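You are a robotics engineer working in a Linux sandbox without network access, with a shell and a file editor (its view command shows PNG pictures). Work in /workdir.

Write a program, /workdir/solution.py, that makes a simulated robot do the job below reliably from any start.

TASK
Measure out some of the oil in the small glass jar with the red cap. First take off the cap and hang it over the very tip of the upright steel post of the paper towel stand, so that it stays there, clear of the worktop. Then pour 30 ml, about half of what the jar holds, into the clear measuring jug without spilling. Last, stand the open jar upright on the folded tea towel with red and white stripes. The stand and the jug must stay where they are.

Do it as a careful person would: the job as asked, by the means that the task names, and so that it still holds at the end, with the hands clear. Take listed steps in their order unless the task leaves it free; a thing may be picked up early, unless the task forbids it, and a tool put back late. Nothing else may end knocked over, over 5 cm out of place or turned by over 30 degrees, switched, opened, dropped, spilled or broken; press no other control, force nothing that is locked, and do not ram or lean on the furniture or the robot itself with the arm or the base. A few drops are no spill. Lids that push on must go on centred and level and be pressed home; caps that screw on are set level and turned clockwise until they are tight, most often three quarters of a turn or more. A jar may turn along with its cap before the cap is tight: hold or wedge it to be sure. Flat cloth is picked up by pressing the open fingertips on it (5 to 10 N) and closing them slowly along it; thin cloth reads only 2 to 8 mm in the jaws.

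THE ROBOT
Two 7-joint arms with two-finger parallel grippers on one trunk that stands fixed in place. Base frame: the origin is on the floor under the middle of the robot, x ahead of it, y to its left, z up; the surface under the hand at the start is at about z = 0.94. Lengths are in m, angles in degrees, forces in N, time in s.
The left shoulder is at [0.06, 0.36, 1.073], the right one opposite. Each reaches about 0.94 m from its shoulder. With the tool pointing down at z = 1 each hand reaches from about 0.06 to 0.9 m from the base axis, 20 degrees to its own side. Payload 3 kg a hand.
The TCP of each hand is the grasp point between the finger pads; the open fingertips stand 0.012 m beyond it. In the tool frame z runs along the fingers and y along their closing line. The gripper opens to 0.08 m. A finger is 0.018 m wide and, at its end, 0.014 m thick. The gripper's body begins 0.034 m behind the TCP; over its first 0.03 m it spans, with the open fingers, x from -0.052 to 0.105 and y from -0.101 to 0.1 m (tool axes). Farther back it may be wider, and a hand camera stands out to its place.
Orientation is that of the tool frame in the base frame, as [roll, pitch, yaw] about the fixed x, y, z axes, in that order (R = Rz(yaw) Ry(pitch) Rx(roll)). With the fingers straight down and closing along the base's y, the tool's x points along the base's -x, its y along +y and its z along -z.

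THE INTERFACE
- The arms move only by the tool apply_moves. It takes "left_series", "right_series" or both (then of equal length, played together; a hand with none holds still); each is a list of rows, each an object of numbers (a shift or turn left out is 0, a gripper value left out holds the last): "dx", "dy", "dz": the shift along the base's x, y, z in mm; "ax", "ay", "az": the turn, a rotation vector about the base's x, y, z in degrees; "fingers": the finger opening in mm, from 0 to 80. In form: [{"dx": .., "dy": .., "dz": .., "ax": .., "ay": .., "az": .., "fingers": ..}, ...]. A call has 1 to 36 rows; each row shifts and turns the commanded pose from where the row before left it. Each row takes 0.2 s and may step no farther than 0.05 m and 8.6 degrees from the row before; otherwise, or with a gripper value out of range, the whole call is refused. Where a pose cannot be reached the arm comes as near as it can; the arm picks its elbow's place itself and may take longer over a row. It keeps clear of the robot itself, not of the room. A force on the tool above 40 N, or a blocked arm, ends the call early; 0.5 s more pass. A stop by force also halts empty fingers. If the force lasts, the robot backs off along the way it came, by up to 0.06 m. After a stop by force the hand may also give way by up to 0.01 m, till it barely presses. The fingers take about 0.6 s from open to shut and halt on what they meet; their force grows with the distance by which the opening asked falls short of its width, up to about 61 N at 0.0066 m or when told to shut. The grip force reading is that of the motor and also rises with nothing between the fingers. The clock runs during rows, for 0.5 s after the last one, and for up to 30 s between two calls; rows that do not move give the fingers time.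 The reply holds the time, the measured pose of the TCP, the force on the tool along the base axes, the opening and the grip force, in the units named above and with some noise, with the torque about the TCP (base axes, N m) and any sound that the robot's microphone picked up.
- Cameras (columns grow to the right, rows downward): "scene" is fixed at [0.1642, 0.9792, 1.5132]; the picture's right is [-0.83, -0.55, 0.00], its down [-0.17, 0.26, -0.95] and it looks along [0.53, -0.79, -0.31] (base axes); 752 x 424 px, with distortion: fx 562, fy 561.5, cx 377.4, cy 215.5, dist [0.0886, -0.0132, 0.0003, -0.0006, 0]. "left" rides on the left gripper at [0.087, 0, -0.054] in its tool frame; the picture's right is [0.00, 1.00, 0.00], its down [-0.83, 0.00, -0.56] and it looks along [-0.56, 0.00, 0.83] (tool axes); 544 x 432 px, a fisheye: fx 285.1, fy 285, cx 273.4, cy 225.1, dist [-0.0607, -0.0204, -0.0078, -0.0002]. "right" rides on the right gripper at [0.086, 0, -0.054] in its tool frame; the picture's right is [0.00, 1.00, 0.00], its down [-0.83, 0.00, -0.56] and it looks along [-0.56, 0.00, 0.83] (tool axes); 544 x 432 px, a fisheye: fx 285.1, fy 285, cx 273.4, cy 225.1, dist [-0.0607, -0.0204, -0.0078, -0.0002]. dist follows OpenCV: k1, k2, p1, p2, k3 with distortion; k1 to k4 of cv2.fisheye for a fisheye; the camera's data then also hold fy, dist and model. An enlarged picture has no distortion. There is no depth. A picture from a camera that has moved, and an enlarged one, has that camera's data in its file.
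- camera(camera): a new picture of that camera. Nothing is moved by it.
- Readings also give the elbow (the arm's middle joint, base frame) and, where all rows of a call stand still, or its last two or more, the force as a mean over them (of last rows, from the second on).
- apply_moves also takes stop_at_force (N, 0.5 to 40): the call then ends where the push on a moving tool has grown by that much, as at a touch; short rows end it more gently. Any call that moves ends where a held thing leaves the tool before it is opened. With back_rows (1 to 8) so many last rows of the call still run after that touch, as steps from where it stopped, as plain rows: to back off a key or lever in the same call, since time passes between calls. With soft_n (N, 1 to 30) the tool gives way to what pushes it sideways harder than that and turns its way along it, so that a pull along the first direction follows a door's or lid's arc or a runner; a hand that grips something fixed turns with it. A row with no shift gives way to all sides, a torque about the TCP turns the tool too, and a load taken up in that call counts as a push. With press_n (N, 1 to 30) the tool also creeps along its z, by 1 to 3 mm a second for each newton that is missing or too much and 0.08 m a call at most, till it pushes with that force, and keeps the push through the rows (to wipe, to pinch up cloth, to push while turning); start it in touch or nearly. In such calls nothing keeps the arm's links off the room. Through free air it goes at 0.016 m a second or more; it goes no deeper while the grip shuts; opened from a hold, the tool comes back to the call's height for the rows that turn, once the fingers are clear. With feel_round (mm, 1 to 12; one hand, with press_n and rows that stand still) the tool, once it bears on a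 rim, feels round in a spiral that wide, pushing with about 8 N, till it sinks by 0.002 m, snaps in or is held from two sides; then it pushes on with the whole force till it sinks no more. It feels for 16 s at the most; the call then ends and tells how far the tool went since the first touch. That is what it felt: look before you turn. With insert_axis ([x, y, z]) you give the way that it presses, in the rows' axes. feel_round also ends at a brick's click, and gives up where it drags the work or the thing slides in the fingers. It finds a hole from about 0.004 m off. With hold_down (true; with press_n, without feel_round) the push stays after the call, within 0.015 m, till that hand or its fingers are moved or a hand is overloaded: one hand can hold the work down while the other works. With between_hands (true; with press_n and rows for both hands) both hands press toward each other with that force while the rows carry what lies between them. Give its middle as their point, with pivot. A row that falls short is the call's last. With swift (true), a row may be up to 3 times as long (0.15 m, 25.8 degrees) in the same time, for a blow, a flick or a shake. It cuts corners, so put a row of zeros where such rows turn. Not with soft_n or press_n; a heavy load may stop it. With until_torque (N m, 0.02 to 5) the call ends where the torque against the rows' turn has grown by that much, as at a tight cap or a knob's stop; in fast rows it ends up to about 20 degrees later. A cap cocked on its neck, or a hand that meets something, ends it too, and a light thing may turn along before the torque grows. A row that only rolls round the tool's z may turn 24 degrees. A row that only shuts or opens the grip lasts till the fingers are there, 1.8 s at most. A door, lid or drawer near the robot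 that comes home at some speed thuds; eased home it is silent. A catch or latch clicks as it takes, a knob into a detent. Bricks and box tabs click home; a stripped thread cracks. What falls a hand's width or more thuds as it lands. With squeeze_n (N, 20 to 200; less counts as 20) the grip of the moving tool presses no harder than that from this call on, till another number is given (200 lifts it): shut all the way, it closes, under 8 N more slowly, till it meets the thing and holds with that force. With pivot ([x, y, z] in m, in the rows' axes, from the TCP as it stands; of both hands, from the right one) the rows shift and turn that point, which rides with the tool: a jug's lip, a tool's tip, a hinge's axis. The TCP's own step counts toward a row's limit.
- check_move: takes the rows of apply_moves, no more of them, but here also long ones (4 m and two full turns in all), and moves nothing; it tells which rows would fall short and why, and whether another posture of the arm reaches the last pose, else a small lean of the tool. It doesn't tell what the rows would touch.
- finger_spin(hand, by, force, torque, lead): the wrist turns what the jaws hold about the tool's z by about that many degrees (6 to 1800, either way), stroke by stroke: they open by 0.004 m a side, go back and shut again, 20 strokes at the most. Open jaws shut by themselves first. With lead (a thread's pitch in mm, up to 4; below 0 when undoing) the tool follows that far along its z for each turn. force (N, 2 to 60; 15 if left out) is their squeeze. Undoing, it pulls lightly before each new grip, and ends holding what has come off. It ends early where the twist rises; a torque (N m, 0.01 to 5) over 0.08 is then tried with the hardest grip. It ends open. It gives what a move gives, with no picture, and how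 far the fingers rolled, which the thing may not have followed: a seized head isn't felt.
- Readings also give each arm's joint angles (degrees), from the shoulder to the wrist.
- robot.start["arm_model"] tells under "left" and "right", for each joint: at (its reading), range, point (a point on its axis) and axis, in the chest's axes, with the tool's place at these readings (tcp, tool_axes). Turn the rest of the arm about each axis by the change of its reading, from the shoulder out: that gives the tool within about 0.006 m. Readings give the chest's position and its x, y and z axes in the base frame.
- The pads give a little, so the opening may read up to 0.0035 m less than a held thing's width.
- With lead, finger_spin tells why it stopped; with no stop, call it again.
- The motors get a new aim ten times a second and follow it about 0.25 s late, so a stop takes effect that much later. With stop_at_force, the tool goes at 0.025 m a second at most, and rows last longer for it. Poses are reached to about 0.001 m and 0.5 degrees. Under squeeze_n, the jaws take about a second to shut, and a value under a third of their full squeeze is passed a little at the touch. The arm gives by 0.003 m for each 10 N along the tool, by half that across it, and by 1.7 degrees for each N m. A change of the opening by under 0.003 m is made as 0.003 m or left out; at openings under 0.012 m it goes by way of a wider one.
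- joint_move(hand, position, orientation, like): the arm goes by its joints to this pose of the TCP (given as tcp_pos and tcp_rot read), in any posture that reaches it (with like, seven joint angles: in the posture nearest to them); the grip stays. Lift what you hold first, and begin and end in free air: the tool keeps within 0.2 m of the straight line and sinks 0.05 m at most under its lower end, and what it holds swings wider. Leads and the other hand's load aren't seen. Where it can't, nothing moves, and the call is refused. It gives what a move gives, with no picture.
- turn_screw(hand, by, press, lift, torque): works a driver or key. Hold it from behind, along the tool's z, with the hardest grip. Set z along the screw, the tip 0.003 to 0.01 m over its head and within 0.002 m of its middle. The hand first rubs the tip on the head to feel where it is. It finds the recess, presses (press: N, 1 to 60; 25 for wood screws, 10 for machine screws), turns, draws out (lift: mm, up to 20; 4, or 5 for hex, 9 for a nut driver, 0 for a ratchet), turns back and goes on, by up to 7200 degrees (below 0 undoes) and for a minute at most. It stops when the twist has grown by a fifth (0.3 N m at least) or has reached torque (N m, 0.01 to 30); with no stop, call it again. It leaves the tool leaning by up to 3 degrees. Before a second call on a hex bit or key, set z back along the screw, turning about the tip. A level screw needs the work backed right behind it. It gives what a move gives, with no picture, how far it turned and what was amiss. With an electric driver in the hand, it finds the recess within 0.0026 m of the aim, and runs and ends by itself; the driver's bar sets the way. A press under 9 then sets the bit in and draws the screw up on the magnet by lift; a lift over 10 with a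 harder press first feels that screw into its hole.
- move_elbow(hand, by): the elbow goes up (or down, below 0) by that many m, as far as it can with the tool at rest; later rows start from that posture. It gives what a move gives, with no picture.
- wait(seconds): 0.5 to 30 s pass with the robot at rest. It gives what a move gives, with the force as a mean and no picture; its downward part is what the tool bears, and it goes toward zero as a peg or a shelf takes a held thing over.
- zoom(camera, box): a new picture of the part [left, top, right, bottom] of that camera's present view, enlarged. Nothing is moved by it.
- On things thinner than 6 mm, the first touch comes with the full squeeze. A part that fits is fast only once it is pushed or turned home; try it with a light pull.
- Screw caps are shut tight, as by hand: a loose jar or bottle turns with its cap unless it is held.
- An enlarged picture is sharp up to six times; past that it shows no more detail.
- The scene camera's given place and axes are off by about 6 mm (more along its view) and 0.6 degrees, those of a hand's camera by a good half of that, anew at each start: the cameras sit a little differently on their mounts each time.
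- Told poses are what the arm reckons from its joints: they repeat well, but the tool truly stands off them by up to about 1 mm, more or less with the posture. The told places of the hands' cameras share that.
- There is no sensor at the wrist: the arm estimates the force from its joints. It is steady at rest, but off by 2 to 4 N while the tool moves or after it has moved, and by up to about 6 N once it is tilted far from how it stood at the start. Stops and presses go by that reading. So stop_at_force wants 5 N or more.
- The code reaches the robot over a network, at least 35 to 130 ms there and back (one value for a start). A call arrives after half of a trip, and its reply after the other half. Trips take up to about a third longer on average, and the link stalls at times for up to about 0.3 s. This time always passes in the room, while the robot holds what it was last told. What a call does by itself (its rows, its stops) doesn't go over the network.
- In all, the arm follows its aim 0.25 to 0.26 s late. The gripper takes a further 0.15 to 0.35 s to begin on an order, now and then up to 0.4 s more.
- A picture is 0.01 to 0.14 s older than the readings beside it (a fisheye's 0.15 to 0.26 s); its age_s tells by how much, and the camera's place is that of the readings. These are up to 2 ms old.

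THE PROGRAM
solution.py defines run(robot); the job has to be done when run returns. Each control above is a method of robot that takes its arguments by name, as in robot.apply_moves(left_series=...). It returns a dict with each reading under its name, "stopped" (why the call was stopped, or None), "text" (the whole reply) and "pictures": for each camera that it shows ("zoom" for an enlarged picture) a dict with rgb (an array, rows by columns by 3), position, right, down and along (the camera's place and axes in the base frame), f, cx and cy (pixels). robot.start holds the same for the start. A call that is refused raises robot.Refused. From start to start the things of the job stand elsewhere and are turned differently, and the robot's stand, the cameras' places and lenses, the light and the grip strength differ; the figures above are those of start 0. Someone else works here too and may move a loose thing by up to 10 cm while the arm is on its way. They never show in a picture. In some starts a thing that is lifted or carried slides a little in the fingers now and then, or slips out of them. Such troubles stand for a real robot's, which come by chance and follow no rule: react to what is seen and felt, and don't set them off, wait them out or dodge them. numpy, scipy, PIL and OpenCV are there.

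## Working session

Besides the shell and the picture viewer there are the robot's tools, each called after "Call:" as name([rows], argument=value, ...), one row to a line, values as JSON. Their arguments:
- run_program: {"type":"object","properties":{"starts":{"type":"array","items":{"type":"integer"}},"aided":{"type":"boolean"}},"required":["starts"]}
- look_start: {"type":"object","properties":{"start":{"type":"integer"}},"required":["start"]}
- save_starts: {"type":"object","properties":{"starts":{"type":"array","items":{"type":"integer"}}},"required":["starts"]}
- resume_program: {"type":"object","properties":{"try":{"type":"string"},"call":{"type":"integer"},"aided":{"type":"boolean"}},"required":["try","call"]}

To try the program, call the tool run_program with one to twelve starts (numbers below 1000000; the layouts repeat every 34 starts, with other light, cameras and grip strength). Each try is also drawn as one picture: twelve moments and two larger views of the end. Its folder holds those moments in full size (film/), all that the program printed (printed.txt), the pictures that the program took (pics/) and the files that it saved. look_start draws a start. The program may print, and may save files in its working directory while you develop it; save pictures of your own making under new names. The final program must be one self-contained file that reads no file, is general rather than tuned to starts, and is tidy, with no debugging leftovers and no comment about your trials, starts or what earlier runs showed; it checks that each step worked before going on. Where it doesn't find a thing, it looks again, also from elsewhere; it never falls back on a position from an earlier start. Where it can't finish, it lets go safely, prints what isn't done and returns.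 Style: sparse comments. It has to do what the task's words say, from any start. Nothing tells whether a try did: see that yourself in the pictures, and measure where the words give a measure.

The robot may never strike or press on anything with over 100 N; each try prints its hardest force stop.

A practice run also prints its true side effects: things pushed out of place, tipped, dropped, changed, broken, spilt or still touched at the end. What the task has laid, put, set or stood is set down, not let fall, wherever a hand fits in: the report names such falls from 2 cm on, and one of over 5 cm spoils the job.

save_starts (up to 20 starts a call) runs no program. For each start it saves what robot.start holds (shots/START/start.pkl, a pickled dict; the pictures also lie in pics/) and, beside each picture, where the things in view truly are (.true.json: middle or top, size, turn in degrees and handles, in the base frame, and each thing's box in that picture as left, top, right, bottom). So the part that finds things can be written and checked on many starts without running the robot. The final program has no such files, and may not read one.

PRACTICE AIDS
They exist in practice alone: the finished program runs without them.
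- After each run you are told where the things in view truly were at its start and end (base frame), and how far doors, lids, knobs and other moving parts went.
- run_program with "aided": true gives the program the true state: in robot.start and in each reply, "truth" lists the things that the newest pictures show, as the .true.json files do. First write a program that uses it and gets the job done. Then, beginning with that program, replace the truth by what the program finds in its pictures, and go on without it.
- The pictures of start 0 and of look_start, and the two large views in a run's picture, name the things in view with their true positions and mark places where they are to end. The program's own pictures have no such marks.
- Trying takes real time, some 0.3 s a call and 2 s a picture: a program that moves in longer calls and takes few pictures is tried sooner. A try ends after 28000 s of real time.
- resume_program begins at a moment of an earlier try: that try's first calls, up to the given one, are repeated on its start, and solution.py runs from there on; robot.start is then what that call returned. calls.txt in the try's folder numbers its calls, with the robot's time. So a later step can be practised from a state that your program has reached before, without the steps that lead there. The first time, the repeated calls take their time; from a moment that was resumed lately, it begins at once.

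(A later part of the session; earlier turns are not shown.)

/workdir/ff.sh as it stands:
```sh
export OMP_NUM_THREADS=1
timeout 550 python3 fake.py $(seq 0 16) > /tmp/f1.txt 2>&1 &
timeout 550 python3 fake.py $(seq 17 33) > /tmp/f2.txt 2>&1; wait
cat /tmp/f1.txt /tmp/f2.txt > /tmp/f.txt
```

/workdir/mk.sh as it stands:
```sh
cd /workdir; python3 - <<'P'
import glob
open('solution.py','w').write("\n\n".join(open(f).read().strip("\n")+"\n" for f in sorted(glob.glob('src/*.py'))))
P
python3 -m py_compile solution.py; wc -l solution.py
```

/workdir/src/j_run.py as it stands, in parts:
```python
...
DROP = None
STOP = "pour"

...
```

```bash
cd /workdir && cat src/f_find.py
```

```text
# ---------------------------------------------------------------- finding things

JAR_RADIUS, JAR_HEIGHT, NECK_RADIUS, OIL_RADIUS = 0.023, 0.103, 0.0163, 0.0207
RING_RADIUS, RING_HEIGHT, BAND_HEIGHT, LABEL_HALF = 0.018, 0.0855, 0.0605, 70
CAP_RADIUS, CAP_HEIGHT, CAP_TOP, LOOSE_CAP_TOP = 0.0195, 0.018, 0.106, 0.110
POST_HEIGHT, LOOP_RADIUS, WIRE_RADIUS, DISC_HEIGHT = 0.314, 0.012, 0.003, 0.007
JUG_HEIGHT, TOWEL_HEIGHT, TOWEL_HALF = 0.145, 0.014, np.array([0.083, 0.108])
# Upright shapes, placed by the middle of their top: top radius, bottom radius, height.
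LOOSE_CAP = (CAP_RADIUS, CAP_RADIUS, CAP_HEIGHT)
SHUT_CAP = (CAP_RADIUS, CAP_RADIUS, 0.022)        # these two include the red ring under the neck
RESTING_CAP = (CAP_RADIUS, CAP_RADIUS, 0.026)
RIBBED_CAP = (0.0197, 0.0197, CAP_HEIGHT)
DISC = (0.075, 0.075, 0.004)
JUG = (0.059, 0.044, JUG_HEIGHT)
JUG_FLOOR = (0.042, 0.042, 0.002)
OIL = (OIL_RADIUS, OIL_RADIUS, 0.064)
# The cap on the jar and by itself: its shape, and the height of its middle when standing and when lying.
CAP_ON = {"jar": (SHUT_CAP, CAP_TOP - 0.011, JAR_RADIUS), "cap": (LOOSE_CAP, CAP_HEIGHT / 2, CAP_RADIUS)}
# The edge of the dark worktop, from its front corner.
WORKTOP_EDGE = np.array([[0, -0.6], [0, 0], [0.235, 0.35], [0.745, 0.35], [0.93, 0.13]])
LEVEL = np.eye(3)[:2]


def channels(picture):
    return np.moveaxis(cv2.GaussianBlur(picture["rgb"].astype(np.float32), (0, 0), 0.7), -1, 0)


def redness(picture):
    r, g, b = channels(picture)
    return np.clip(((r - g - 1.5 * np.maximum(g - b, 0)) / (r + g + 15) - 0.05) / 0.3, 0, 1)


def warmth(picture):
    r, _, b = channels(picture)
    return np.clip(((r - b) / (r + b + 20) - 0.15) / 0.2, 0, 1)


def yellowness(picture):
    _, g, b = channels(picture)
    return np.clip((g - b) / (g + b + 10), 0, 0.45)


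def brightness(picture):
    return np.log(channels(picture).mean(0) + 8)


def sideways(picture, place):
    return unit(np.cross(UP, picture["position"] - place))


def spread(centre, spans, step):
    """A grid of places that reaches from the centre as far as each span, either way."""
    ticks = [np.linspace(-1, 1, 2 * round(np.linalg.norm(span) / step) + 1) for span in spans]
    return centre + np.stack(np.meshgrid(*ticks), -1).reshape(-1, len(spans)) @ spans


def scores_of(score, places):
    return np.concatenate([score(part) for part in np.array_split(places, len(places) // 2000 + 1)])


def best_of(score, places):
    scores = scores_of(score, places)
    return places[scores.argmax()], scores.max()


def polish(score, start, moves):
    """The values near the start that score best, among those that the moves lead to."""
    simplex = np.vstack([np.zeros(len(moves)), np.eye(len(moves))])
    found = optimize.minimize(lambda v: -score((start + v @ moves)[None])[0], simplex[0], method="Nelder-Mead",
                              options={"initial_simplex": simplex, "xatol": 0.02, "fatol": 1e-3})
    return start + found.x @ moves, -found.fun


def locate(score, guess, spans, step):
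    return polish(score, best_of(score, spread(guess, spans, step))[0], step * unit(spans))


def outline(eye, tops, shape, count=40):
    """Points on the outline of a shape seen from the eye, their outward directions and their weights."""
    top_radius, low_radius, height = shape
    sight = eye - tops[:, None]
    spokes = heading(np.arange(count) * 360 / count)
    slope = (top_radius - low_radius) / height
    front = (sight * spokes).sum(-1) - top_radius > slope * sight[..., 2]
    along = np.cross(UP, spokes) * 2 * np.pi / count
    level = np.hypot(sight[..., 0], sight[..., 1])
    grazing = np.arccos(np.clip((top_radius + slope * sight[..., 2]) / (level + 1e-9), -1, 1))
    angles = np.arctan2(sight[..., 1], sight[..., 0]) + grazing * np.repeat([-1, 1], 8)
    sides = heading(np.degrees(angles))
    depth = np.tile(np.arange(0.5, 8), 2)[:, None] * height / 8
    parts = [(top_radius * spokes, top_radius * along, spokes + UP, front != (sight[..., 2] > 0)),
             (low_radius * spokes - height * UP, low_radius * along, spokes - UP, front != (sight[..., 2] < -height)),
             ((top_radius - slope * depth) * sides - depth * UP, UP * height / 8, sides, grazing > 0 * angles)]
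    points, runs, outward = (np.hstack([np.broadcast_to(part[i], part[3].shape + (3,)) for part in parts])
                             for i in range(3))
    across = np.cross(runs, unit(sight - points))
    length = np.linalg.norm(across, axis=-1) + 1e-12
    across *= (np.sign((across * outward).sum(-1)) / length)[..., None]
    return tops[:, None] + points, across, length * np.hstack([part[3] for part in parts])


def contrast(views, tops, shape, reach, limit=1.0, axis=UP):
    """How much more the images hold inside the shape's outline than outside it, for each top."""
    total, weights, upright = 0, 0, righting(axis)
    for picture, image in views:
        points, across, weight = outline(upright @ picture["position"], tops @ upright.T, shape)
        points, across = points @ upright, across @ upright
        step = sample(picture, points - reach * across, image) - sample(picture, points + reach * across, image)
        weight = weight / weight.sum(1, keepdims=True)
        total = total + (weight * np.nan_to_num(np.clip(step / limit, -1, 1))).sum(1)
        weights = weights + (weight * np.where(np.isnan(step), 0.4, 1)).sum(1)
    return total / weights


def find_island(pictures):
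    """The worktop's front corner and axes, from its warm wooden edge."""
    points, normals = [], []
    for a, b in zip(WORKTOP_EDGE, WORKTOP_EDGE[1:]):
        for share in np.arange(0.01, np.linalg.norm(b - a), 0.02):
            points.append([*(a + share * unit(b - a)), 0])
            normals.append(np.cross(UP, [*unit(b - a), 0]))
    views = [(picture, warmth(picture)) for picture in pictures]

    def score(places, yaw, reach):
        total = 0
        for (picture, image), side in itertools.product(views, (1, -1)):
            edge = places[:, None] + (points + side * reach * np.array(normals)) @ turn(UP, yaw).T
            total = total + side * np.nan_to_num(sample(picture, edge, image), nan=0.5).mean(1)
        return total / len(views)

    places = spread([0.3, 0, WORKTOP], [[0.4], [0.6]] * LEVEL, 0.02)
    (corner, _), yaw = max(((best_of(lambda p: score(p, yaw, 0.018), places), yaw) for yaw in range(-60, 61, 3)),
                           key=lambda found: found[0][1])
    found, fit = polish(lambda v: score(v[:, :3], v[0, 3], 0.008), np.r_[corner, yaw],
                        np.diag([0.01, 0.01, 0, 1])[[0, 1, 3]])
    return (found[:3] * [1, 1, 0], turn(UP, found[3])), fit


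def on_worktop(island, places):
    x, y = np.moveaxis((places - island[0]) @ island[1], -1, 0)[:2]
    return (x > -0.02) & (x < 0.85) & (y > -0.47) & (y < 0.37) & (y < 1.49 * x + 0.03) & ((x < 0.51) | (y > 0.09))


def worktop_places(island, height, step):
    places = spread(island[0] + island[1] @ [0.4, 0, WORKTOP + height], 0.6 * LEVEL, step)
    return places[on_worktop(island, places)]


def find_cap(pictures, places, name):
    """The middle and axis of the cap, on the jar or by itself, standing or lying at one of the places."""
    shape, *heights = CAP_ON[name]
    views = [(picture, unhidden(picture, redness(picture))) for picture in pictures]

    def score(middles, axis, reach):
        return contrast(views, middles + axis * shape[2] / 2, shape, reach, axis=axis)

    found = []
    for axis in [UP, *heading(np.arange(0, 180, 30))]:
        middles = places + heights[axis is not UP] * UP
        red = sum(np.nan_to_num(sample(picture, middles[:, None], image)[:, 0]) for picture, image in views)
        middle, _ = best_of(lambda p: score(p, axis, 0.009), middles[np.argsort(-red)[:1500]])
        pose, fit = polish(lambda v: score(v[:, :3], turn(UP, v[0, 3]) @ axis, 0.005), np.r_[middle, 0],
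                           np.diag([0.003, 0.003, 0, 8])[[0, 1, 3]])
        found.append(((pose[:3], turn(UP, pose[3]) @ axis), fit))
    return max(found, key=lambda item: item[1])


def find_lie(picture, middle, axis):
    """The direction from the foot of the lying jar to its cap, from the edges of the oil."""
    views = [(picture, unhidden(picture, yellowness(picture)))]
    ways = heading(azimuth_of(axis) + np.ravel(np.arange(-24, 25, 2) + [[0], [180]]))
    return max(ways, key=lambda way: contrast(views, middle[None] - 0.025 * way, OIL, 0.003, 0.15, way)[0])


def find_stand(pictures, island):
    """The tip of the post, from the bright disc that it stands on."""
    views = [(picture, unhidden(picture, brightness(picture))) for picture in pictures]
    top, _ = best_of(lambda p: contrast(views, p, DISC, 0.007, 0.3), worktop_places(island, DISC_HEIGHT, 0.006))
    top, fit = polish(lambda p: contrast(views, p, DISC, 0.004, 0.5), top, 0.003 * LEVEL)
    return top + (POST_HEIGHT - DISC_HEIGHT) * UP, fit


def find_jug(pictures, places):
    """The middle of the clear jug's rim, and by how much that place beats all others."""
    views = [(picture, unhidden(picture, brightness(picture))) for picture in pictures]
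    spokes = heading(np.arange(0, 360, 10))

    def score(tops):
        total = contrast(views, tops, JUG, 0.004, 0.12) + contrast(views, tops - 0.14 * UP, JUG_FLOOR, 0.004, 0.12)
        for picture, image in views:
            inside, rim, outside = (sample(picture, tops[:, None] + r * spokes, image) for r in (0.053, 0.058, 0.063))
            line = np.clip([rim - (inside + outside) / 2, rim - np.maximum(outside, inside - 0.1)], -0.13, 0.13)
            total += np.nan_to_num(line).sum(0).mean(1) / 0.13 / len(views)
        return total / 4

    scores = scores_of(score, places)
    top, fit = polish(score, places[scores.argmax()], 0.002 * LEVEL)
    return top, fit - scores[np.linalg.norm(places - top, axis=1) > 0.04].max()


def find_handle(picture, jug):
    """The directions in which the handle may stand out from the jug: one if it shows clearly."""
    ways = heading(np.arange(0, 360, 4))[:, None]
    bar = jug - 0.018 * UP + np.linspace(0.068, 0.09, 8)[:, None] * ways
    image = unhidden(picture, brightness(picture))
    lanes = [sample(picture, bar + r * np.cross(UP, ways), image) for r in (-0.005, 0, 0.005, -0.017, 0.017)]
    ridge = np.nan_to_num(np.clip((np.min(lanes[:3], 0) - np.max(lanes[3:], 0)) / 0.25, -1, 1), nan=0.5).mean(1)
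    return ways[ridge > 0.7 * ridge.max(), 0] if ridge.max() > 0.5 else ways[::6, 0]


def find_towel(pictures, island):
    """The middle of the striped towel's top and its axes, and the share of it that shows."""
    step = 0.004
    grid = level_grid(island[0] + island[1] @ [0.4, 0, 0], 0.56, step, WORKTOP + 0.003)
    red = np.ma.masked_invalid([sample(p, grid, unhidden(p, redness(p))) for p in pictures]).max(0)
    cloth = cv2.morphologyEx(red.filled(0) * on_worktop(island, grid), cv2.MORPH_CLOSE, np.ones((9, 9)))
    votes = np.where(red.mask, 0, 2 * np.minimum(1.5 * cloth, 1) - 1)
    found = []
    for yaw in range(0, 180, 4):
        inside = (np.abs(level_grid([0, 0], 0.14, step, 0) @ turn(UP, yaw))[..., :2] < TOWEL_HALF).all(-1)
        fit = cv2.GaussianBlur(cv2.filter2D(votes, -1, inside / inside.sum()), (0, 0), 2)
        found.append((fit.max(), yaw, grid.reshape(-1, 3)[fit.argmax()]))
    fit, yaw, middle = max(found, key=lambda item: item[0])
    return (np.r_[middle[:2], WORKTOP + TOWEL_HEIGHT], turn(UP, yaw)), fit


def fit_cap(picture, guess, shape, spans):
    """The cap's top within the spans about the guess, and how well it shows."""
    views = [(picture, cv2.morphologyEx(redness(picture), cv2.MORPH_CLOSE, np.ones((5, 11))))]
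    return locate(lambda p: (contrast(views, p, shape, 0.0008) + contrast(views, p, shape, 0.0025)) / 2,
                  guess, spans, 0.0015)


def fit_held_cap(picture, guess):
    """The top of the cap in the fingers, whose width against the dark pads tells its distance."""
    side, sight = sideways(picture, guess), unit(guess - picture["position"])
    top, fit = fit_cap(picture, guess, LOOSE_CAP, np.array([0.005 * side, 0.009 * np.cross(side, sight)]))
    r, g, _ = np.sqrt(channels(picture))

    def score(tops):
        points, across, _ = (part[:, -16:] for part in outline(picture["position"], tops, RIBBED_CAP))
        inside, outside = (sample(picture, points + reach * across, r - g / 2) for reach in (-0.0003, 0.0003))
        return np.nan_to_num(inside - outside).mean(1)

    return locate(score, top, np.array([0.002 * side, 0.007 * sight]), 0.0003)[0], fit


def fit_ring(picture, foot):
    """Where the red ring under the neck puts the open jar's foot, and how well it shows."""
    red = cv2.GaussianBlur(redness(picture), (0, 0), 1)
    spokes, side = heading(np.arange(0, 360, 10)), sideways(picture, foot)
    across = unit(np.cross(np.cross(UP, spokes), picture["position"] - foot - RING_HEIGHT * UP))
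    weight = 1.5 + spokes @ np.cross(side, UP)

    def score(feet):
        ring = feet[:, None] + RING_HEIGHT * UP + RING_RADIUS * spokes
        on, inside, outside = (np.nan_to_num(sample(picture, ring + r * across, red)) for r in (0, -0.0026, 0.0026))
        return (on - (inside + outside) / 2 - np.minimum(inside, outside) / 2) @ weight / weight.sum()

    return locate(score, foot, np.array([0.012 * side, 0.03 * UP]), 0.0005)


def fit_label(picture, foot):
    """Which way the label faces, where the red band along its top puts the jar's foot, and how much of it shows."""
    angles, facing = np.arange(-60, 61, 5), azimuth_of(picture["position"] - foot)
    feet = spread(foot, np.array([0.008 * sideways(picture, foot), 0.014 * UP]), 0.0005)
    red = redness(picture)
    white = np.clip(channels(picture).min(0) / np.quantile(picture["rgb"], 0.6), 0, 1)

    def along(image, height):
        points = feet[:, None] + (BAND_HEIGHT + height) * UP + JAR_RADIUS * heading(facing + angles)
        return np.nan_to_num(sample(picture, points, image))

    band = ((along(red, -0.0015) + along(red, 0.0015)) / 2 * (1 - along(red, 0.0038) / 2)
            * along(white, -0.0038) * (1 - along(red, -0.0038)))
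    turns = np.arange(-180, 180, 5)
    covered = np.abs((angles - turns[:, None] + 180) % 360 - 180) < LABEL_HALF
    scores = (band - 0.35) * np.cos(np.radians(angles)) @ covered.T
    best = scores.max(1).argmax()
    if scores.max() < 0.7:
        return facing + 180, foot, 0.0
    likely = turns[scores[best] > scores.max() - 1e-6]
    return facing + azimuth_of(heading(likely).sum(0)), feet[best], band[best].mean()


def fit_level(picture, foot, low, high):
    """The height of the oil above the jar's foot, seen from a little below, and how well it shows."""
    heights = np.arange(low - 0.004, high + 0.004, 0.0001)
    spokes = heading(azimuth_of(picture["position"] - foot) + np.arange(-45, 46, 2))
    points = foot + heights[:, None, None] * UP + OIL_RADIUS * spokes
    yellow = np.nan_to_num(sample(picture, points, yellowness(picture)))
    below, above = (ndimage.uniform_filter1d(yellow, 21, 0, origin=origin) for origin in (10, -10))
    step = np.quantile(below - above, 0.6, axis=1)[40:-40]
    return heights[40 + step.argmax()], step.max()


def loop_score(pictures, guess):
    """A measure of how well the edges of the post, a loop of six-sided wire, show for tips and an azimuth."""
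    bend = np.radians(np.r_[np.zeros(7), np.arange(15, 180, 25), np.full(7, 180)])[:, None, None]
    drop = np.r_[np.arange(7), np.zeros(7), np.arange(7)[::-1]][:, None, None] * 0.007 + LOOP_RADIUS + WIRE_RADIUS
    round_wire = np.radians(np.arange(0, 360, 30))[:, None]
    ridge = np.arange(12) % 2 == 0
    images = [np.log(np.dstack(channels(picture)) + 12) for picture in pictures]

    def score(tips, yaw):
        radial, normal = np.cos(bend) * heading(yaw) + np.sin(bend) * UP, heading(yaw + 90)
        outward, run = np.cos(round_wire) * radial + np.sin(round_wire) * normal, np.cross(normal, radial)
        middle = LOOP_RADIUS * radial - drop * UP
        points = middle + WIRE_RADIUS * outward * np.where(ridge, 1, 0.87)[:, None]
        behind, total = points - middle[::-1], 0
        for picture, image in zip(pictures, images):
            sight = unit(picture["position"] - guess)
            across = np.broadcast_to(unit(np.cross(run, sight)), points.shape)
            facing = (outward * np.cross(across, run)).sum(-1)
            shown = (behind @ sight > -2 * WIRE_RADIUS) | (np.abs(behind @ np.cross(UP, sight)) > 0.8 * WIRE_RADIUS)
            for used, weight in ((shown & ridge & (facing > -0.5), 1), (shown & ~ridge & (facing > 0.5), -0.5)):
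                one, two = (sample(picture, tips[:, None] + points[used] + r * across[used], image)
                            for r in (-0.0004, 0.0004))
                total = total + weight * np.tanh(np.nan_to_num(np.abs(one - two).mean(-1)) / 0.25).mean(1)
        return total / len(pictures)

    return score


def fit_post(pictures, guess):
    """The tip of the post, the azimuth of its loop's plane, and how well it shows."""
    score, tips = loop_score(pictures, guess), spread(guess, 0.015 * LEVEL, 0.0007)
    (tip, _), yaw = max(((best_of(lambda p: score(p, yaw), tips), yaw) for yaw in range(0, 180, 4)),
                        key=lambda found: found[0][1])
    found, fit = polish(lambda v: score(v[:, :3], v[0, 3]), np.r_[tip, yaw], np.diag([0.0005] * 3 + [2]))
    return found[:3], found[3], fit


def fit_legs(picture, tip, loop):
    """The tip of the post, moved aside to where one close picture has it, and how well it shows."""
    score = loop_score([picture], tip)
    return locate(lambda p: score(p, loop), tip, np.array([0.005 * sideways(picture, tip)]), 0.0003)
```

```bash
cd /workdir && cat src/g_eyes.py src/h_hands.py
```

```text
# ---------------------------------------------------------------- looking

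LENS = np.array([0.087, 0, -0.054])
LOOKOUT_HEIGHT = 1.38
INWARD = {"left": -90, "right": 90}
MOVED = 0.02


class Eyes(Rig):
    """Knows where the things stand, and looks at them again before they are used."""

    def facing(self, hand, place):
        return azimuth_of(place - self.arms[hand].shoulder)

    def upright_turns(self, hand, axis):
        """(penalty, axes) for the turns of the hand that have this tool direction upright."""
        axes = righting(self.told[hand][1] @ axis) @ self.told[hand][1]
        return [(abs(swing) / 200, turn(UP, swing) @ axes) for swing in range(-180, 180, 30)]

    def park(self, hand):
        """Draw a hand back to its own side."""
        place = self.arms[hand].shoulder + [0.36, 0, 0.3] - 0.03 * heading(INWARD[hand])
        turns = [(abs(swing) / 60, tool_axes(INWARD[hand] / 3 + swing, 60)) for swing in (0, -30, 30)]
        if self.upright[hand] is not None:
            turns = self.upright_turns(hand, self.upright[hand])
        self.reach(hand, [(penalty, [(place, axes)]) for penalty, axes in turns])

    def look_over(self, hand, target, swing=0):
        """A wide picture of the target from high above the things. The jar is never tipped for it."""
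        if self.upright[hand] is not None:
            self.park(hand)
            picture = self.look_over(OTHER[hand], target, swing)
            self.park(OTHER[hand])
            return picture
        options = []
        for elevation, aside in itertools.product((65, 50, 80, 38), (0, -20, 20, -45, 45)):
            azimuth = self.facing(hand, target) + swing + aside
            sight, axes = tool_axes(azimuth, elevation)[:, 2], tool_axes(azimuth, min(90, elevation + 25))
            eye = target + sight * (LOOKOUT_HEIGHT - target[2]) / sight[2]
            options.append((abs(elevation - 65) / 20 + abs(aside) / 30, [(eye - axes @ LENS, axes)]))
        self.reach(hand, options)
        return self.look(hand)

    def search(self, name, finder, least, pictures, hand, near):
        """What the finder makes of the pictures; more are taken from other places until it is sure."""
        for aside, swing in ((0, 0), (0, 40), (0, -40), (0.25, 0), (-0.25, 0), (None, None)):
            for shown in (pictures, pictures[-1:])[:len(pictures)]:
                found, fit = finder(shown)
                if fit >= least:
                    return found
            if aside is not None:
                pictures.append(self.look_over(hand, np.array([near[0], near[1] + aside, WORKTOP + 0.06]), swing))
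        raise Missing(f"the {name} was not found")

    def free_places(self):
        """Where the jar or its cap may be: not on the towel, whose stripes are as red as the cap."""
        places = worktop_places(self.island, 0, 0.004)
        places[np.linalg.norm((places - self.tip)[:, :2], axis=1) < DISC[0], 2] += DISC_HEIGHT
        return places[(np.abs((places - self.towel) @ self.towel_axes)[:, :2] > TOWEL_HALF).any(1)]

    def find_jar(self, pictures, hand, near):
        middle, axis = self.search("jar", lambda p: find_cap(p, self.free_places(), "jar"), 0.55,
                                   pictures, hand, near)
        self.jar_axis = axis if axis[2] > 0.5 else find_lie(pictures[-1], middle, axis)
        self.cap = middle + SHUT_CAP[2] / 2 * self.jar_axis
        self.columns["jar"] = [(*(self.cap - depth * self.jar_axis)[:2], 0.025, middle[2] + 0.012)
                               for depth in (0.03, 0.055, 0.085)]

    def find_post(self, pictures, hand, near):
        self.tip = self.search("stand", lambda p: find_stand(p, self.island), 0.6, pictures, hand, near)
        self.columns["post"] = [(*self.tip[:2], 0.016, self.tip[2])]
        self.loop = None

    def jug_places(self):
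        places = worktop_places(self.island, JUG_HEIGHT, 0.004)
        return places[np.linalg.norm((places - self.tip)[:, :2], axis=1) > 0.11]

    def find_jug(self, pictures, hand, near):
        self.jug = self.search("jug", lambda p: find_jug(p, self.jug_places()), 0.1, pictures, hand, near)
        self.columns["jug"] = [(*self.jug[:2], 0.066, self.jug[2])] + [
            (*(self.jug + 0.082 * way)[:2], 0.022, self.jug[2] - 0.01) for way in find_handle(pictures[-1], self.jug)]

    def find_towel(self, pictures, hand, near):
        self.towel, self.towel_axes = self.search("towel", lambda p: find_towel(p, self.island), 0.55,
                                                  pictures, hand, near)

    def survey(self):
        pictures = [self.framed(hand, self.robot.start["pictures"][hand]) for hand in OTHER]
        self.island = self.search("worktop", find_island, 0.45, pictures, "left", [0.55, 0.15])
        middle = self.island[0] + self.island[1] @ [0.3, 0, 0]
        self.find_post(pictures, "left", middle)
        jug, _ = find_jug(pictures, self.jug_places())
        pictures.append(self.look_over("left", jug - 0.07 * UP))
        self.find_jug(pictures, "left", middle)
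        self.find_towel(pictures, "left", middle)
        self.find_jar(pictures, "right", middle)

    def see_cap(self, hand, guess, shape, spans, least=0.55):
        """The cap's top, from a close view."""
        top, fit = fit_cap(self.look(hand, guess - 0.01 * UP, 0.1), guess, shape, np.array(spans))
        return top if fit >= least else None

    def centre_cap(self, hand, second):
        """Two views, a quarter turn apart, give both the cap's place and the camera's place on the hand."""
        first, tops = self.told[hand], []
        for pose in (first, second):
            if pose is second:
                self.slide(hand, pose)
            tops.append(self.see_cap(hand, self.cap, SHUT_CAP, 0.024 * np.eye(3), 0.7))
            if tops[-1] is None:
                return False
        terms = np.vstack([np.c_[axes, -LEVEL.T] for _, axes in (first, second)])
        found = np.linalg.lstsq(terms, np.ravel(self.cap[2] * UP - np.array(tops)), rcond=None)[0]
        if np.linalg.norm(self.lens_shift[hand] + found[:3]) > 0.028:
            return False
        self.lens_shift[hand] += found[:3]
        self.cap = np.r_[found[3:], self.cap[2]]
        return True

    def see_post(self, hand, poses):
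        """Close views of the tip from these poses. False if it is not where it was."""
        pictures = []
        for pose in poses:
            self.slide(hand, pose)
            pictures.append(self.look(hand, self.tip - 0.025 * UP, 0.1))
        tip, loop, fit = fit_post(pictures, self.tip)
        if fit > 0.6:
            self.tip, self.loop = tip, loop
        return fit > 0.6

    def see_legs(self, hand):
        tip, fit = fit_legs(self.look(hand, self.tip, 0.1), self.tip, self.loop)
        if fit > 0.4:
            self.tip = tip
        return fit > 0.4

    def cap_hangs(self, hand):
        picture = self.look(hand, self.tip - 0.01 * UP, 0.1)
        patch = spread(self.tip - 0.008 * UP, np.array([0.012 * sideways(picture, self.tip), 0.008 * UP]), 0.001)
        return np.nan_to_num(sample(picture, patch[None], redness(picture))).mean() > 0.5

    def jug_stayed(self, hand):
        jug, margin = find_jug([self.look(hand)], spread(self.jug, 0.13 * LEVEL, 0.003))
        return margin > 0.1 and np.linalg.norm(jug - self.jug) < MOVED

    def towel_stayed(self, hand):
        (middle, _), fit = find_towel([self.look(hand)], self.island)
        return fit > 0.25 and np.linalg.norm(middle - self.towel) < 1.5 * MOVED
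# ---------------------------------------------------------------- holding

Load = collections.namedtuple("Load", "name base axis")     # the middle of its underside, in the tool frame
SIZES = {"jar": (CAP_TOP, JAR_RADIUS), "cap": (CAP_HEIGHT, CAP_RADIUS)}
EMPTY = 0.025       # jaws narrower than this hold nothing
GENTLE = 30


class Hands(Eyes):
    """Knows what each hand holds."""

    def __init__(self, robot):
        super().__init__(robot)
        self.held = {}
        self.last_seen = None

    def call(self, name, **arguments):
        """Every call also checks that the loads are still there."""
        reply = super().call(name, **arguments)
        if "left the tool" in (reply.get("stopped") or ""):
            super().call("wait", seconds=2)
        lost = {hand: load.name for hand, load in self.held.items() if self.width(hand) < EMPTY}
        for hand in lost:
            self.forget(hand)
            self.last_seen = self.pose(hand)[0]
        if lost:
            raise Trouble(f"the {min(lost.values())} slipped out of the fingers")
        return reply

    def hold(self, hand, name, base, axis=UP):
        (place, axes), (length, radius) = self.pose(hand), SIZES[name]
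        centred = [1, 0, 1] if name == "cap" else 1
        load = self.held[hand] = Load(name, (base - place) @ axes * centred, axis @ axes)
        self.load[hand] = np.array([[*(load.base + share * length * load.axis), radius + 0.003]
                                    for share in (0.2, 0.5, 0.8)])
        self.upright[hand] = load.axis if name == "jar" and axis[2] > 0.5 else None

    def forget(self, hand):
        self.held.pop(hand, None)
        self.load[hand], self.upright[hand] = np.zeros((0, 4)), None

    def see_held_cap(self, hand):
        """The jaws keep the cap in their middle, so that it also shows how far aside the camera sits."""
        place, axes = self.pose(hand)
        axis = axes @ self.held[hand].axis
        middle = self.base(hand) + CAP_HEIGHT / 2 * axis
        top, fit = fit_held_cap(self.look(hand, middle, 0.07), middle + CAP_HEIGHT / 2 * UP)
        if fit > 0.35:
            self.lens_shift[hand][1] -= (top - place) @ axes[:, 1]
            self.hold(hand, "cap", top - CAP_HEIGHT / 2 * (UP + axis), axis)

    def base(self, hand):
        place, axes = self.pose(hand)
        return place + axes @ self.held[hand].base

    def grip_height(self, hand):
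        return -self.held[hand].base @ self.held[hand].axis

    def holds(self, hand, radius):
        return abs(self.width(hand) + 0.001 - 2 * radius) < 0.004

    def shut_on(self, hand, radius, squeeze=200):
        self.grip(hand, 0, squeeze)
        return self.holds(hand, radius)

    def let_go(self, hand, millimetres=80):
        self.forget(hand)
        self.grip(hand, millimetres)

    def shift(self, hand, by, **options):
        place, axes = self.told[hand]
        self.slide(hand, (place + by, axes), **options)

    def back_off(self, hand, length=0.09):
        self.shift(hand, -length * self.told[hand][1][:, 2])

    def approach(self, hand, place):
        """Come to a place along the fingers, watching for anything in the way."""
        axes = self.told[hand][1]
        self.slide(hand, (place - 0.04 * axes[:, 2], axes))
        if self.feel(hand, 0.04 * axes[:, 2], 10, step=0.004):
            self.back_off(hand, 0.04)
            return False
        return True

    def touch_down(self, hand, pose):
        """Lower the load until it is borne, which is expected at this pose."""
        place, axes = pose
        self.slide(hand, (place + 0.03 * UP, axes))
        for force in (6, 9):
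            if not self.feel(hand, (place[2] - 0.016 - self.told[hand][0][2]) * UP, force):
                self.slide(hand, (place + 0.06 * UP, axes))
                raise Trouble(f"the {self.held[hand].name} did not come to rest")
            if self.told[hand][0][2] < place[2] + 0.006:
                return

    def carry_over(self, hand, spot, turns, meeting):
        """Bring the load over a spot, in the best of the (penalty, axes) turns. Gives the pose that sets it down."""
        load, options = self.held[hand], []
        length, radius = SIZES[load.name]
        for penalty, axes in turns:
            x, y, z = axes @ load.axis
            middle = spot + (length / 2 * abs(z) + radius * np.hypot(x, y)) * UP
            place = middle - axes @ (load.base + length / 2 * load.axis)
            options.append((penalty, [(place + 0.07 * UP, axes), (place, axes), (place - 0.06 * axes[:, 2], axes)]))
        return self.reach(hand, options, meeting)[1]

    def set_down(self, hand, spot, turns):
        name = self.held[hand].name
        self.touch_down(hand, self.carry_over(hand, spot, turns, ("worktop",)))
        self.let_go(hand)
        self.columns[name] = [(*spot[:2], 0.025, spot[2] + SIZES[name][0])]
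        self.back_off(hand, 0.06)

    def take_fallen(self, hand, name, base, axis, grips):
        """Lift a fallen thing by the best (penalty, place, axes) grip."""
        options = [(penalty, [(place - 0.08 * axes[:, 2], axes), (place, axes), (place + 0.08 * UP, axes)])
                   for penalty, place, axes in grips]
        place, _ = self.reach(hand, options, ("jar", "worktop"))[1]
        if not self.approach(hand, place) or self.grip(hand, 0, GENTLE if name == "cap" else 200) < EMPTY:
            raise Trouble(f"the fallen {name} could not be gripped")
        self.hold(hand, name, base, axis)
        self.columns.pop(name, None)
        self.shift(hand, 0.08 * UP, step=0.01)

    def draw_back(self):
        """Open the hands that hold nothing and take them out of the way."""
        for hand in [hand for hand in OTHER if hand not in self.held]:
            with contextlib.suppress(Trouble):
                self.grip(hand, 80)
                self.back_off(hand, 0.05)
            with contextlib.suppress(Trouble):
                self.park(hand)
```

```bash
cd /workdir && sh mk.sh && sh ff.sh; cat /tmp/f.txt | cut -c1-160 | head -80
```

```text
1784 solution.py
Poured 29.6 ml.
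0 right ok 161 205s cpu 11 look_ov:0.1/158 prepare:1.8/12 park:0.2/156 grip_fr:1.4/17 present:0.2/181 stand_b:0.6/29 present:0.3/72 stand_b:0.7/22 grip_ca:0.5/2
Poured 29.6 ml.
1 right ok 139 183s cpu 9 look_ov:0.2/181 prepare:1.8/12 park:0.2/156 grip_fr:1.4/17 present:0.2/183 stand_b:0.6/29 grip_ca:0.3/28 take_ca:0.1/92 take_ca:0.3/64
Poured 29.6 ml.
2 right ok 155 194s cpu 10 look_ov:0.1/147 prepare:1.8/12 park:0.2/157 grip_fr:1.4/17 present:0.2/183 stand_b:0.6/29 present:0.2/72 stand_b:0.4/27 grip_ca:0.4/3
Poured 29.6 ml.
3 right ok 158 201s cpu 13 look_ov:0.1/193 prepare:1.8/12 park:0.3/157 grip_fr:1.3/17 present:0.2/183 stand_b:0.6/29 present:0.4/79 stand_b:0.1/34 grip_ca:0.6/3
Poured 29.6 ml.
4 right ok 161 206s cpu 22 look_ov:0.1/190 prepare:1.8/12 park:0.3/156 grip_fr:1.4/18 present:0.2/183 stand_b:0.6/29 present:0.4/80 stand_b:0.1/35 grip_ca:0.7/2
Poured 29.6 ml.
5 right ok 159 199s cpu 11 look_ov:0.2/182 prepare:1.8/12 park:0.2/156 grip_fr:1.4/17 present:0.4/182 stand_b:0.6/29 present:0.2/72 stand_b:0.4/26 grip_ca:0.5/2
Poured 29.6 ml.
6 left ok 157 213s cpu 14 look_ov:0.3/141 prepare:- prepare:- prepare:1.8/12 park:0.4/156 grip_fr:1.4/18 present:0.2/185 stand_b:0.4/50 grip_ca:0.1/50 take_ca:0
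Poured 29.6 ml.
7 right ok 159 203s cpu 14 look_ov:0.3/179 prepare:1.8/12 park:0.4/156 grip_fr:1.4/17 present:0.2/182 stand_b:0.6/29 present:0.3/72 stand_b:0.6/22 grip_ca:0.4/3
Poured 29.6 ml.
8 right ok 158 201s cpu 19 look_ov:0.1/192 prepare:1.8/12 park:0.3/156 grip_fr:1.4/17 present:0.2/183 stand_b:0.6/29 present:1.3/43 stand_b:0.1/33 grip_ca:0.7/3
Poured 29.6 ml.
9 right ok 161 207s cpu 24 look_ov:0.1/192 prepare:1.8/12 park:0.3/156 grip_fr:1.4/18 present:0.2/182 stand_b:0.6/29 present:0.3/72 stand_b:0.3/27 grip_ca:0.6/2
Poured 29.6 ml.
10 right ok 145 186s cpu 10 look_ov:0.1/189 prepare:1.8/12 park:0.2/156 grip_fr:1.5/18 present:0.2/173 stand_b:0.6/29 present:0.2/79 stand_b:0.1/34 grip_ca:0.4/
Poured 29.6 ml.
11 right ok 143 185s cpu 9 look_ov:0.1/156 prepare:1.7/12 park:0.2/156 grip_fr:1.4/17 present:0.2/182 stand_b:0.6/29 present:0.1/80 stand_b:0.1/34 grip_ca:0.3/3
Poured 29.6 ml.
12 right ok 162 208s cpu 10 look_ov:0.2/129 prepare:1.7/12 park:0.3/156 grip_fr:1.4/18 present:0.2/182 stand_b:0.6/29 present:0.3/72 stand_b:0.4/26 grip_ca:0.5/
Poured 29.6 ml.
13 right ok 161 205s cpu 24 look_ov:0.1/190 prepare:1.8/12 park:0.3/156 grip_fr:1.4/18 present:0.2/183 stand_b:0.6/29 present:1.5/83 stand_b:0.0/39 grip_ca:0.7/
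Poured 29.6 ml.
14 right ok 157 199s cpu 13 look_ov:0.2/189 prepare:1.7/12 park:0.2/156 grip_fr:1.4/18 present:0.2/183 stand_b:0.6/29 present:0.3/72 stand_b:0.6/22 grip_ca:0.5/
Poured 29.6 ml.
15 right ok 139 181s cpu 10 look_ov:0.1/153 prepare:1.8/12 park:0.2/156 grip_fr:1.4/17 present:0.2/183 stand_b:0.6/29 grip_ca:0.3/28 take_ca:0.1/92 take_ca:0.3/
Poured 29.6 ml.
16 right ok 146 190s cpu 13 look_ov:0.1/191 prepare:1.8/12 park:0.3/156 grip_fr:1.4/18 present:0.2/182 stand_b:0.6/29 present:0.2/72 stand_b:0.3/27 grip_ca:0.4/
Poured 29.6 ml.
17 right ok 148 197s cpu 10 look_ov:0.1/186 prepare:1.7/12 park:0.2/156 grip_fr:1.4/17 present:0.2/182 stand_b:0.6/29 present:0.4/78 stand_b:0.1/34 grip_ca:0.6/
Poured 29.6 ml.
18 right ok 151 200s cpu 24 look_ov:0.2/191 prepare:1.8/12 park:0.3/157 grip_fr:1.4/18 present:0.2/182 stand_b:0.6/29 present:0.4/81 stand_b:0.1/35 grip_ca:0.7/
Poured 29.6 ml.
19 left ok 176 228s cpu 13 look_ov:0.2/156 prepare:- prepare:- prepare:1.8/12 park:0.4/156 grip_fr:2.8/14 present:0.4/188 stand_b:0.4/65 present:0.2/85 stand_b:
Poured 29.6 ml.
20 right ok 153 196s cpu 9 look_ov:0.1/189 prepare:1.7/12 park:0.2/156 grip_fr:1.4/17 present:0.4/182 stand_b:0.6/29 grip_ca:0.3/28 take_ca:0.1/92 take_ca:0.3/6
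Poured 29.6 ml.
21 right ok 156 196s cpu 12 look_ov:0.1/192 prepare:1.7/12 park:0.3/156 grip_fr:1.4/18 present:0.2/182 stand_b:0.6/29 present:0.3/72 stand_b:0.6/22 grip_ca:0.4/
Poured 29.6 ml.
22 right ok 161 208s cpu 10 look_ov:0.1/187 prepare:1.8/12 park:0.2/156 grip_fr:1.4/17 present:0.2/183 stand_b:0.6/29 present:1.3/84 stand_b:0.1/37 grip_ca:0.6/
Poured 29.6 ml.
23 right ok 163 209s cpu 12 look_ov:0.2/191 prepare:1.8/12 park:0.3/157 grip_fr:1.4/17 present:0.2/182 stand_b:0.6/29 present:0.4/72 stand_b:0.3/27 grip_ca:0.6/
Poured 29.6 ml.
24 right ok 146 191s cpu 14 look_ov:0.2/189 prepare:1.8/12 park:0.2/156 grip_fr:1.4/18 present:0.2/183 stand_b:0.6/29 present:0.2/78 stand_b:0.1/33 grip_ca:0.4/
Poured 29.6 ml.
25 right ok 159 201s cpu 14 look_ov:0.2/191 prepare:1.8/12 park:0.3/156 grip_fr:1.4/17 present:0.4/182 stand_b:0.6/29 present:0.1/81 stand_b:0.1/33 grip_ca:0.3/
Poured 29.6 ml.
26 right ok 147 194s cpu 10 look_ov:0.1/191 prepare:1.7/12 park:0.3/156 grip_fr:1.3/18 present:0.2/183 stand_b:0.6/29 present:0.3/72 stand_b:0.4/26 grip_ca:0.5/
Poured 29.6 ml.
27 right ok 162 207s cpu 12 look_ov:0.1/189 prepare:1.8/12 park:0.2/156 grip_fr:1.4/18 present:0.2/182 stand_b:0.6/29 present:1.6/82 stand_b:0.0/38 grip_ca:0.7/
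Poured 29.6 ml.
28 right ok 148 196s cpu 9 look_ov:0.1/189 prepare:1.8/12 park:0.2/156 grip_fr:1.5/17 present:0.3/184 stand_b:0.6/29 present:0.3/72 stand_b:0.6/22 grip_ca:0.5/2
Poured 29.6 ml.
29 right ok 140 185s cpu 24 look_ov:0.2/192 prepare:1.8/12 park:0.3/156 grip_fr:1.4/17 present:0.2/184 stand_b:0.6/29 grip_ca:0.3/28 take_ca:0.1/92 take_ca:0.3/
Poured 29.6 ml.
30 right ok 158 198s cpu 22 look_ov:0.2/188 prepare:1.8/12 park:0.2/156 grip_fr:1.4/17 present:0.2/182 stand_b:0.6/29 present:0.2/72 stand_b:0.3/28 grip_ca:0.3/
Poured 29.6 ml.
31 right ok 160 205s cpu 24 look_ov:0.1/192 prepare:1.8/12 park:0.3/156 grip_fr:1.4/18 present:0.4/182 stand_b:0.6/29 present:0.4/77 stand_b:0.1/33 grip_ca:0.6/
Poured 29.6 ml.
32 right ok 162 207s cpu 11 look_ov:0.3/174 prepare:- prepare:2.0/11 park:0.4/156 grip_fr:1.5/17 present:0.2/181 stand_b:0.6/29 present:0.4/82 stand_b:0.1/36 gr
Poured 29.6 ml.
33 right ok 157 197s cpu 22 look_ov:0.2/192 prepare:1.8/12 park:0.3/156 grip_fr:1.5/18 present:0.2/181 stand_b:0.6/29 present:0.2/72 stand_b:0.4/26 grip_ca:0.5/
```

```bash
cd /workdir && sed -i 's/^STOP = "pour"/STOP = None/' src/j_run.py && sh mk.sh && awk 'length>120' solution.py | wc -l && grep -n "^STOP\|^DROP" solution.py && rm -rf old/src_017 && cp -r src old/src_017 && ls runs | tail -5; du -sh runs; df -h /workdir | tail -1
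```

```text
1784 solution.py
8
1647:DROP = None
1648:STOP = None
016_start83
016_start84
016_start86
016_start87
016_start91
1.9G	runs
/dev/vda        252G  3.6G   78G   5% /
```

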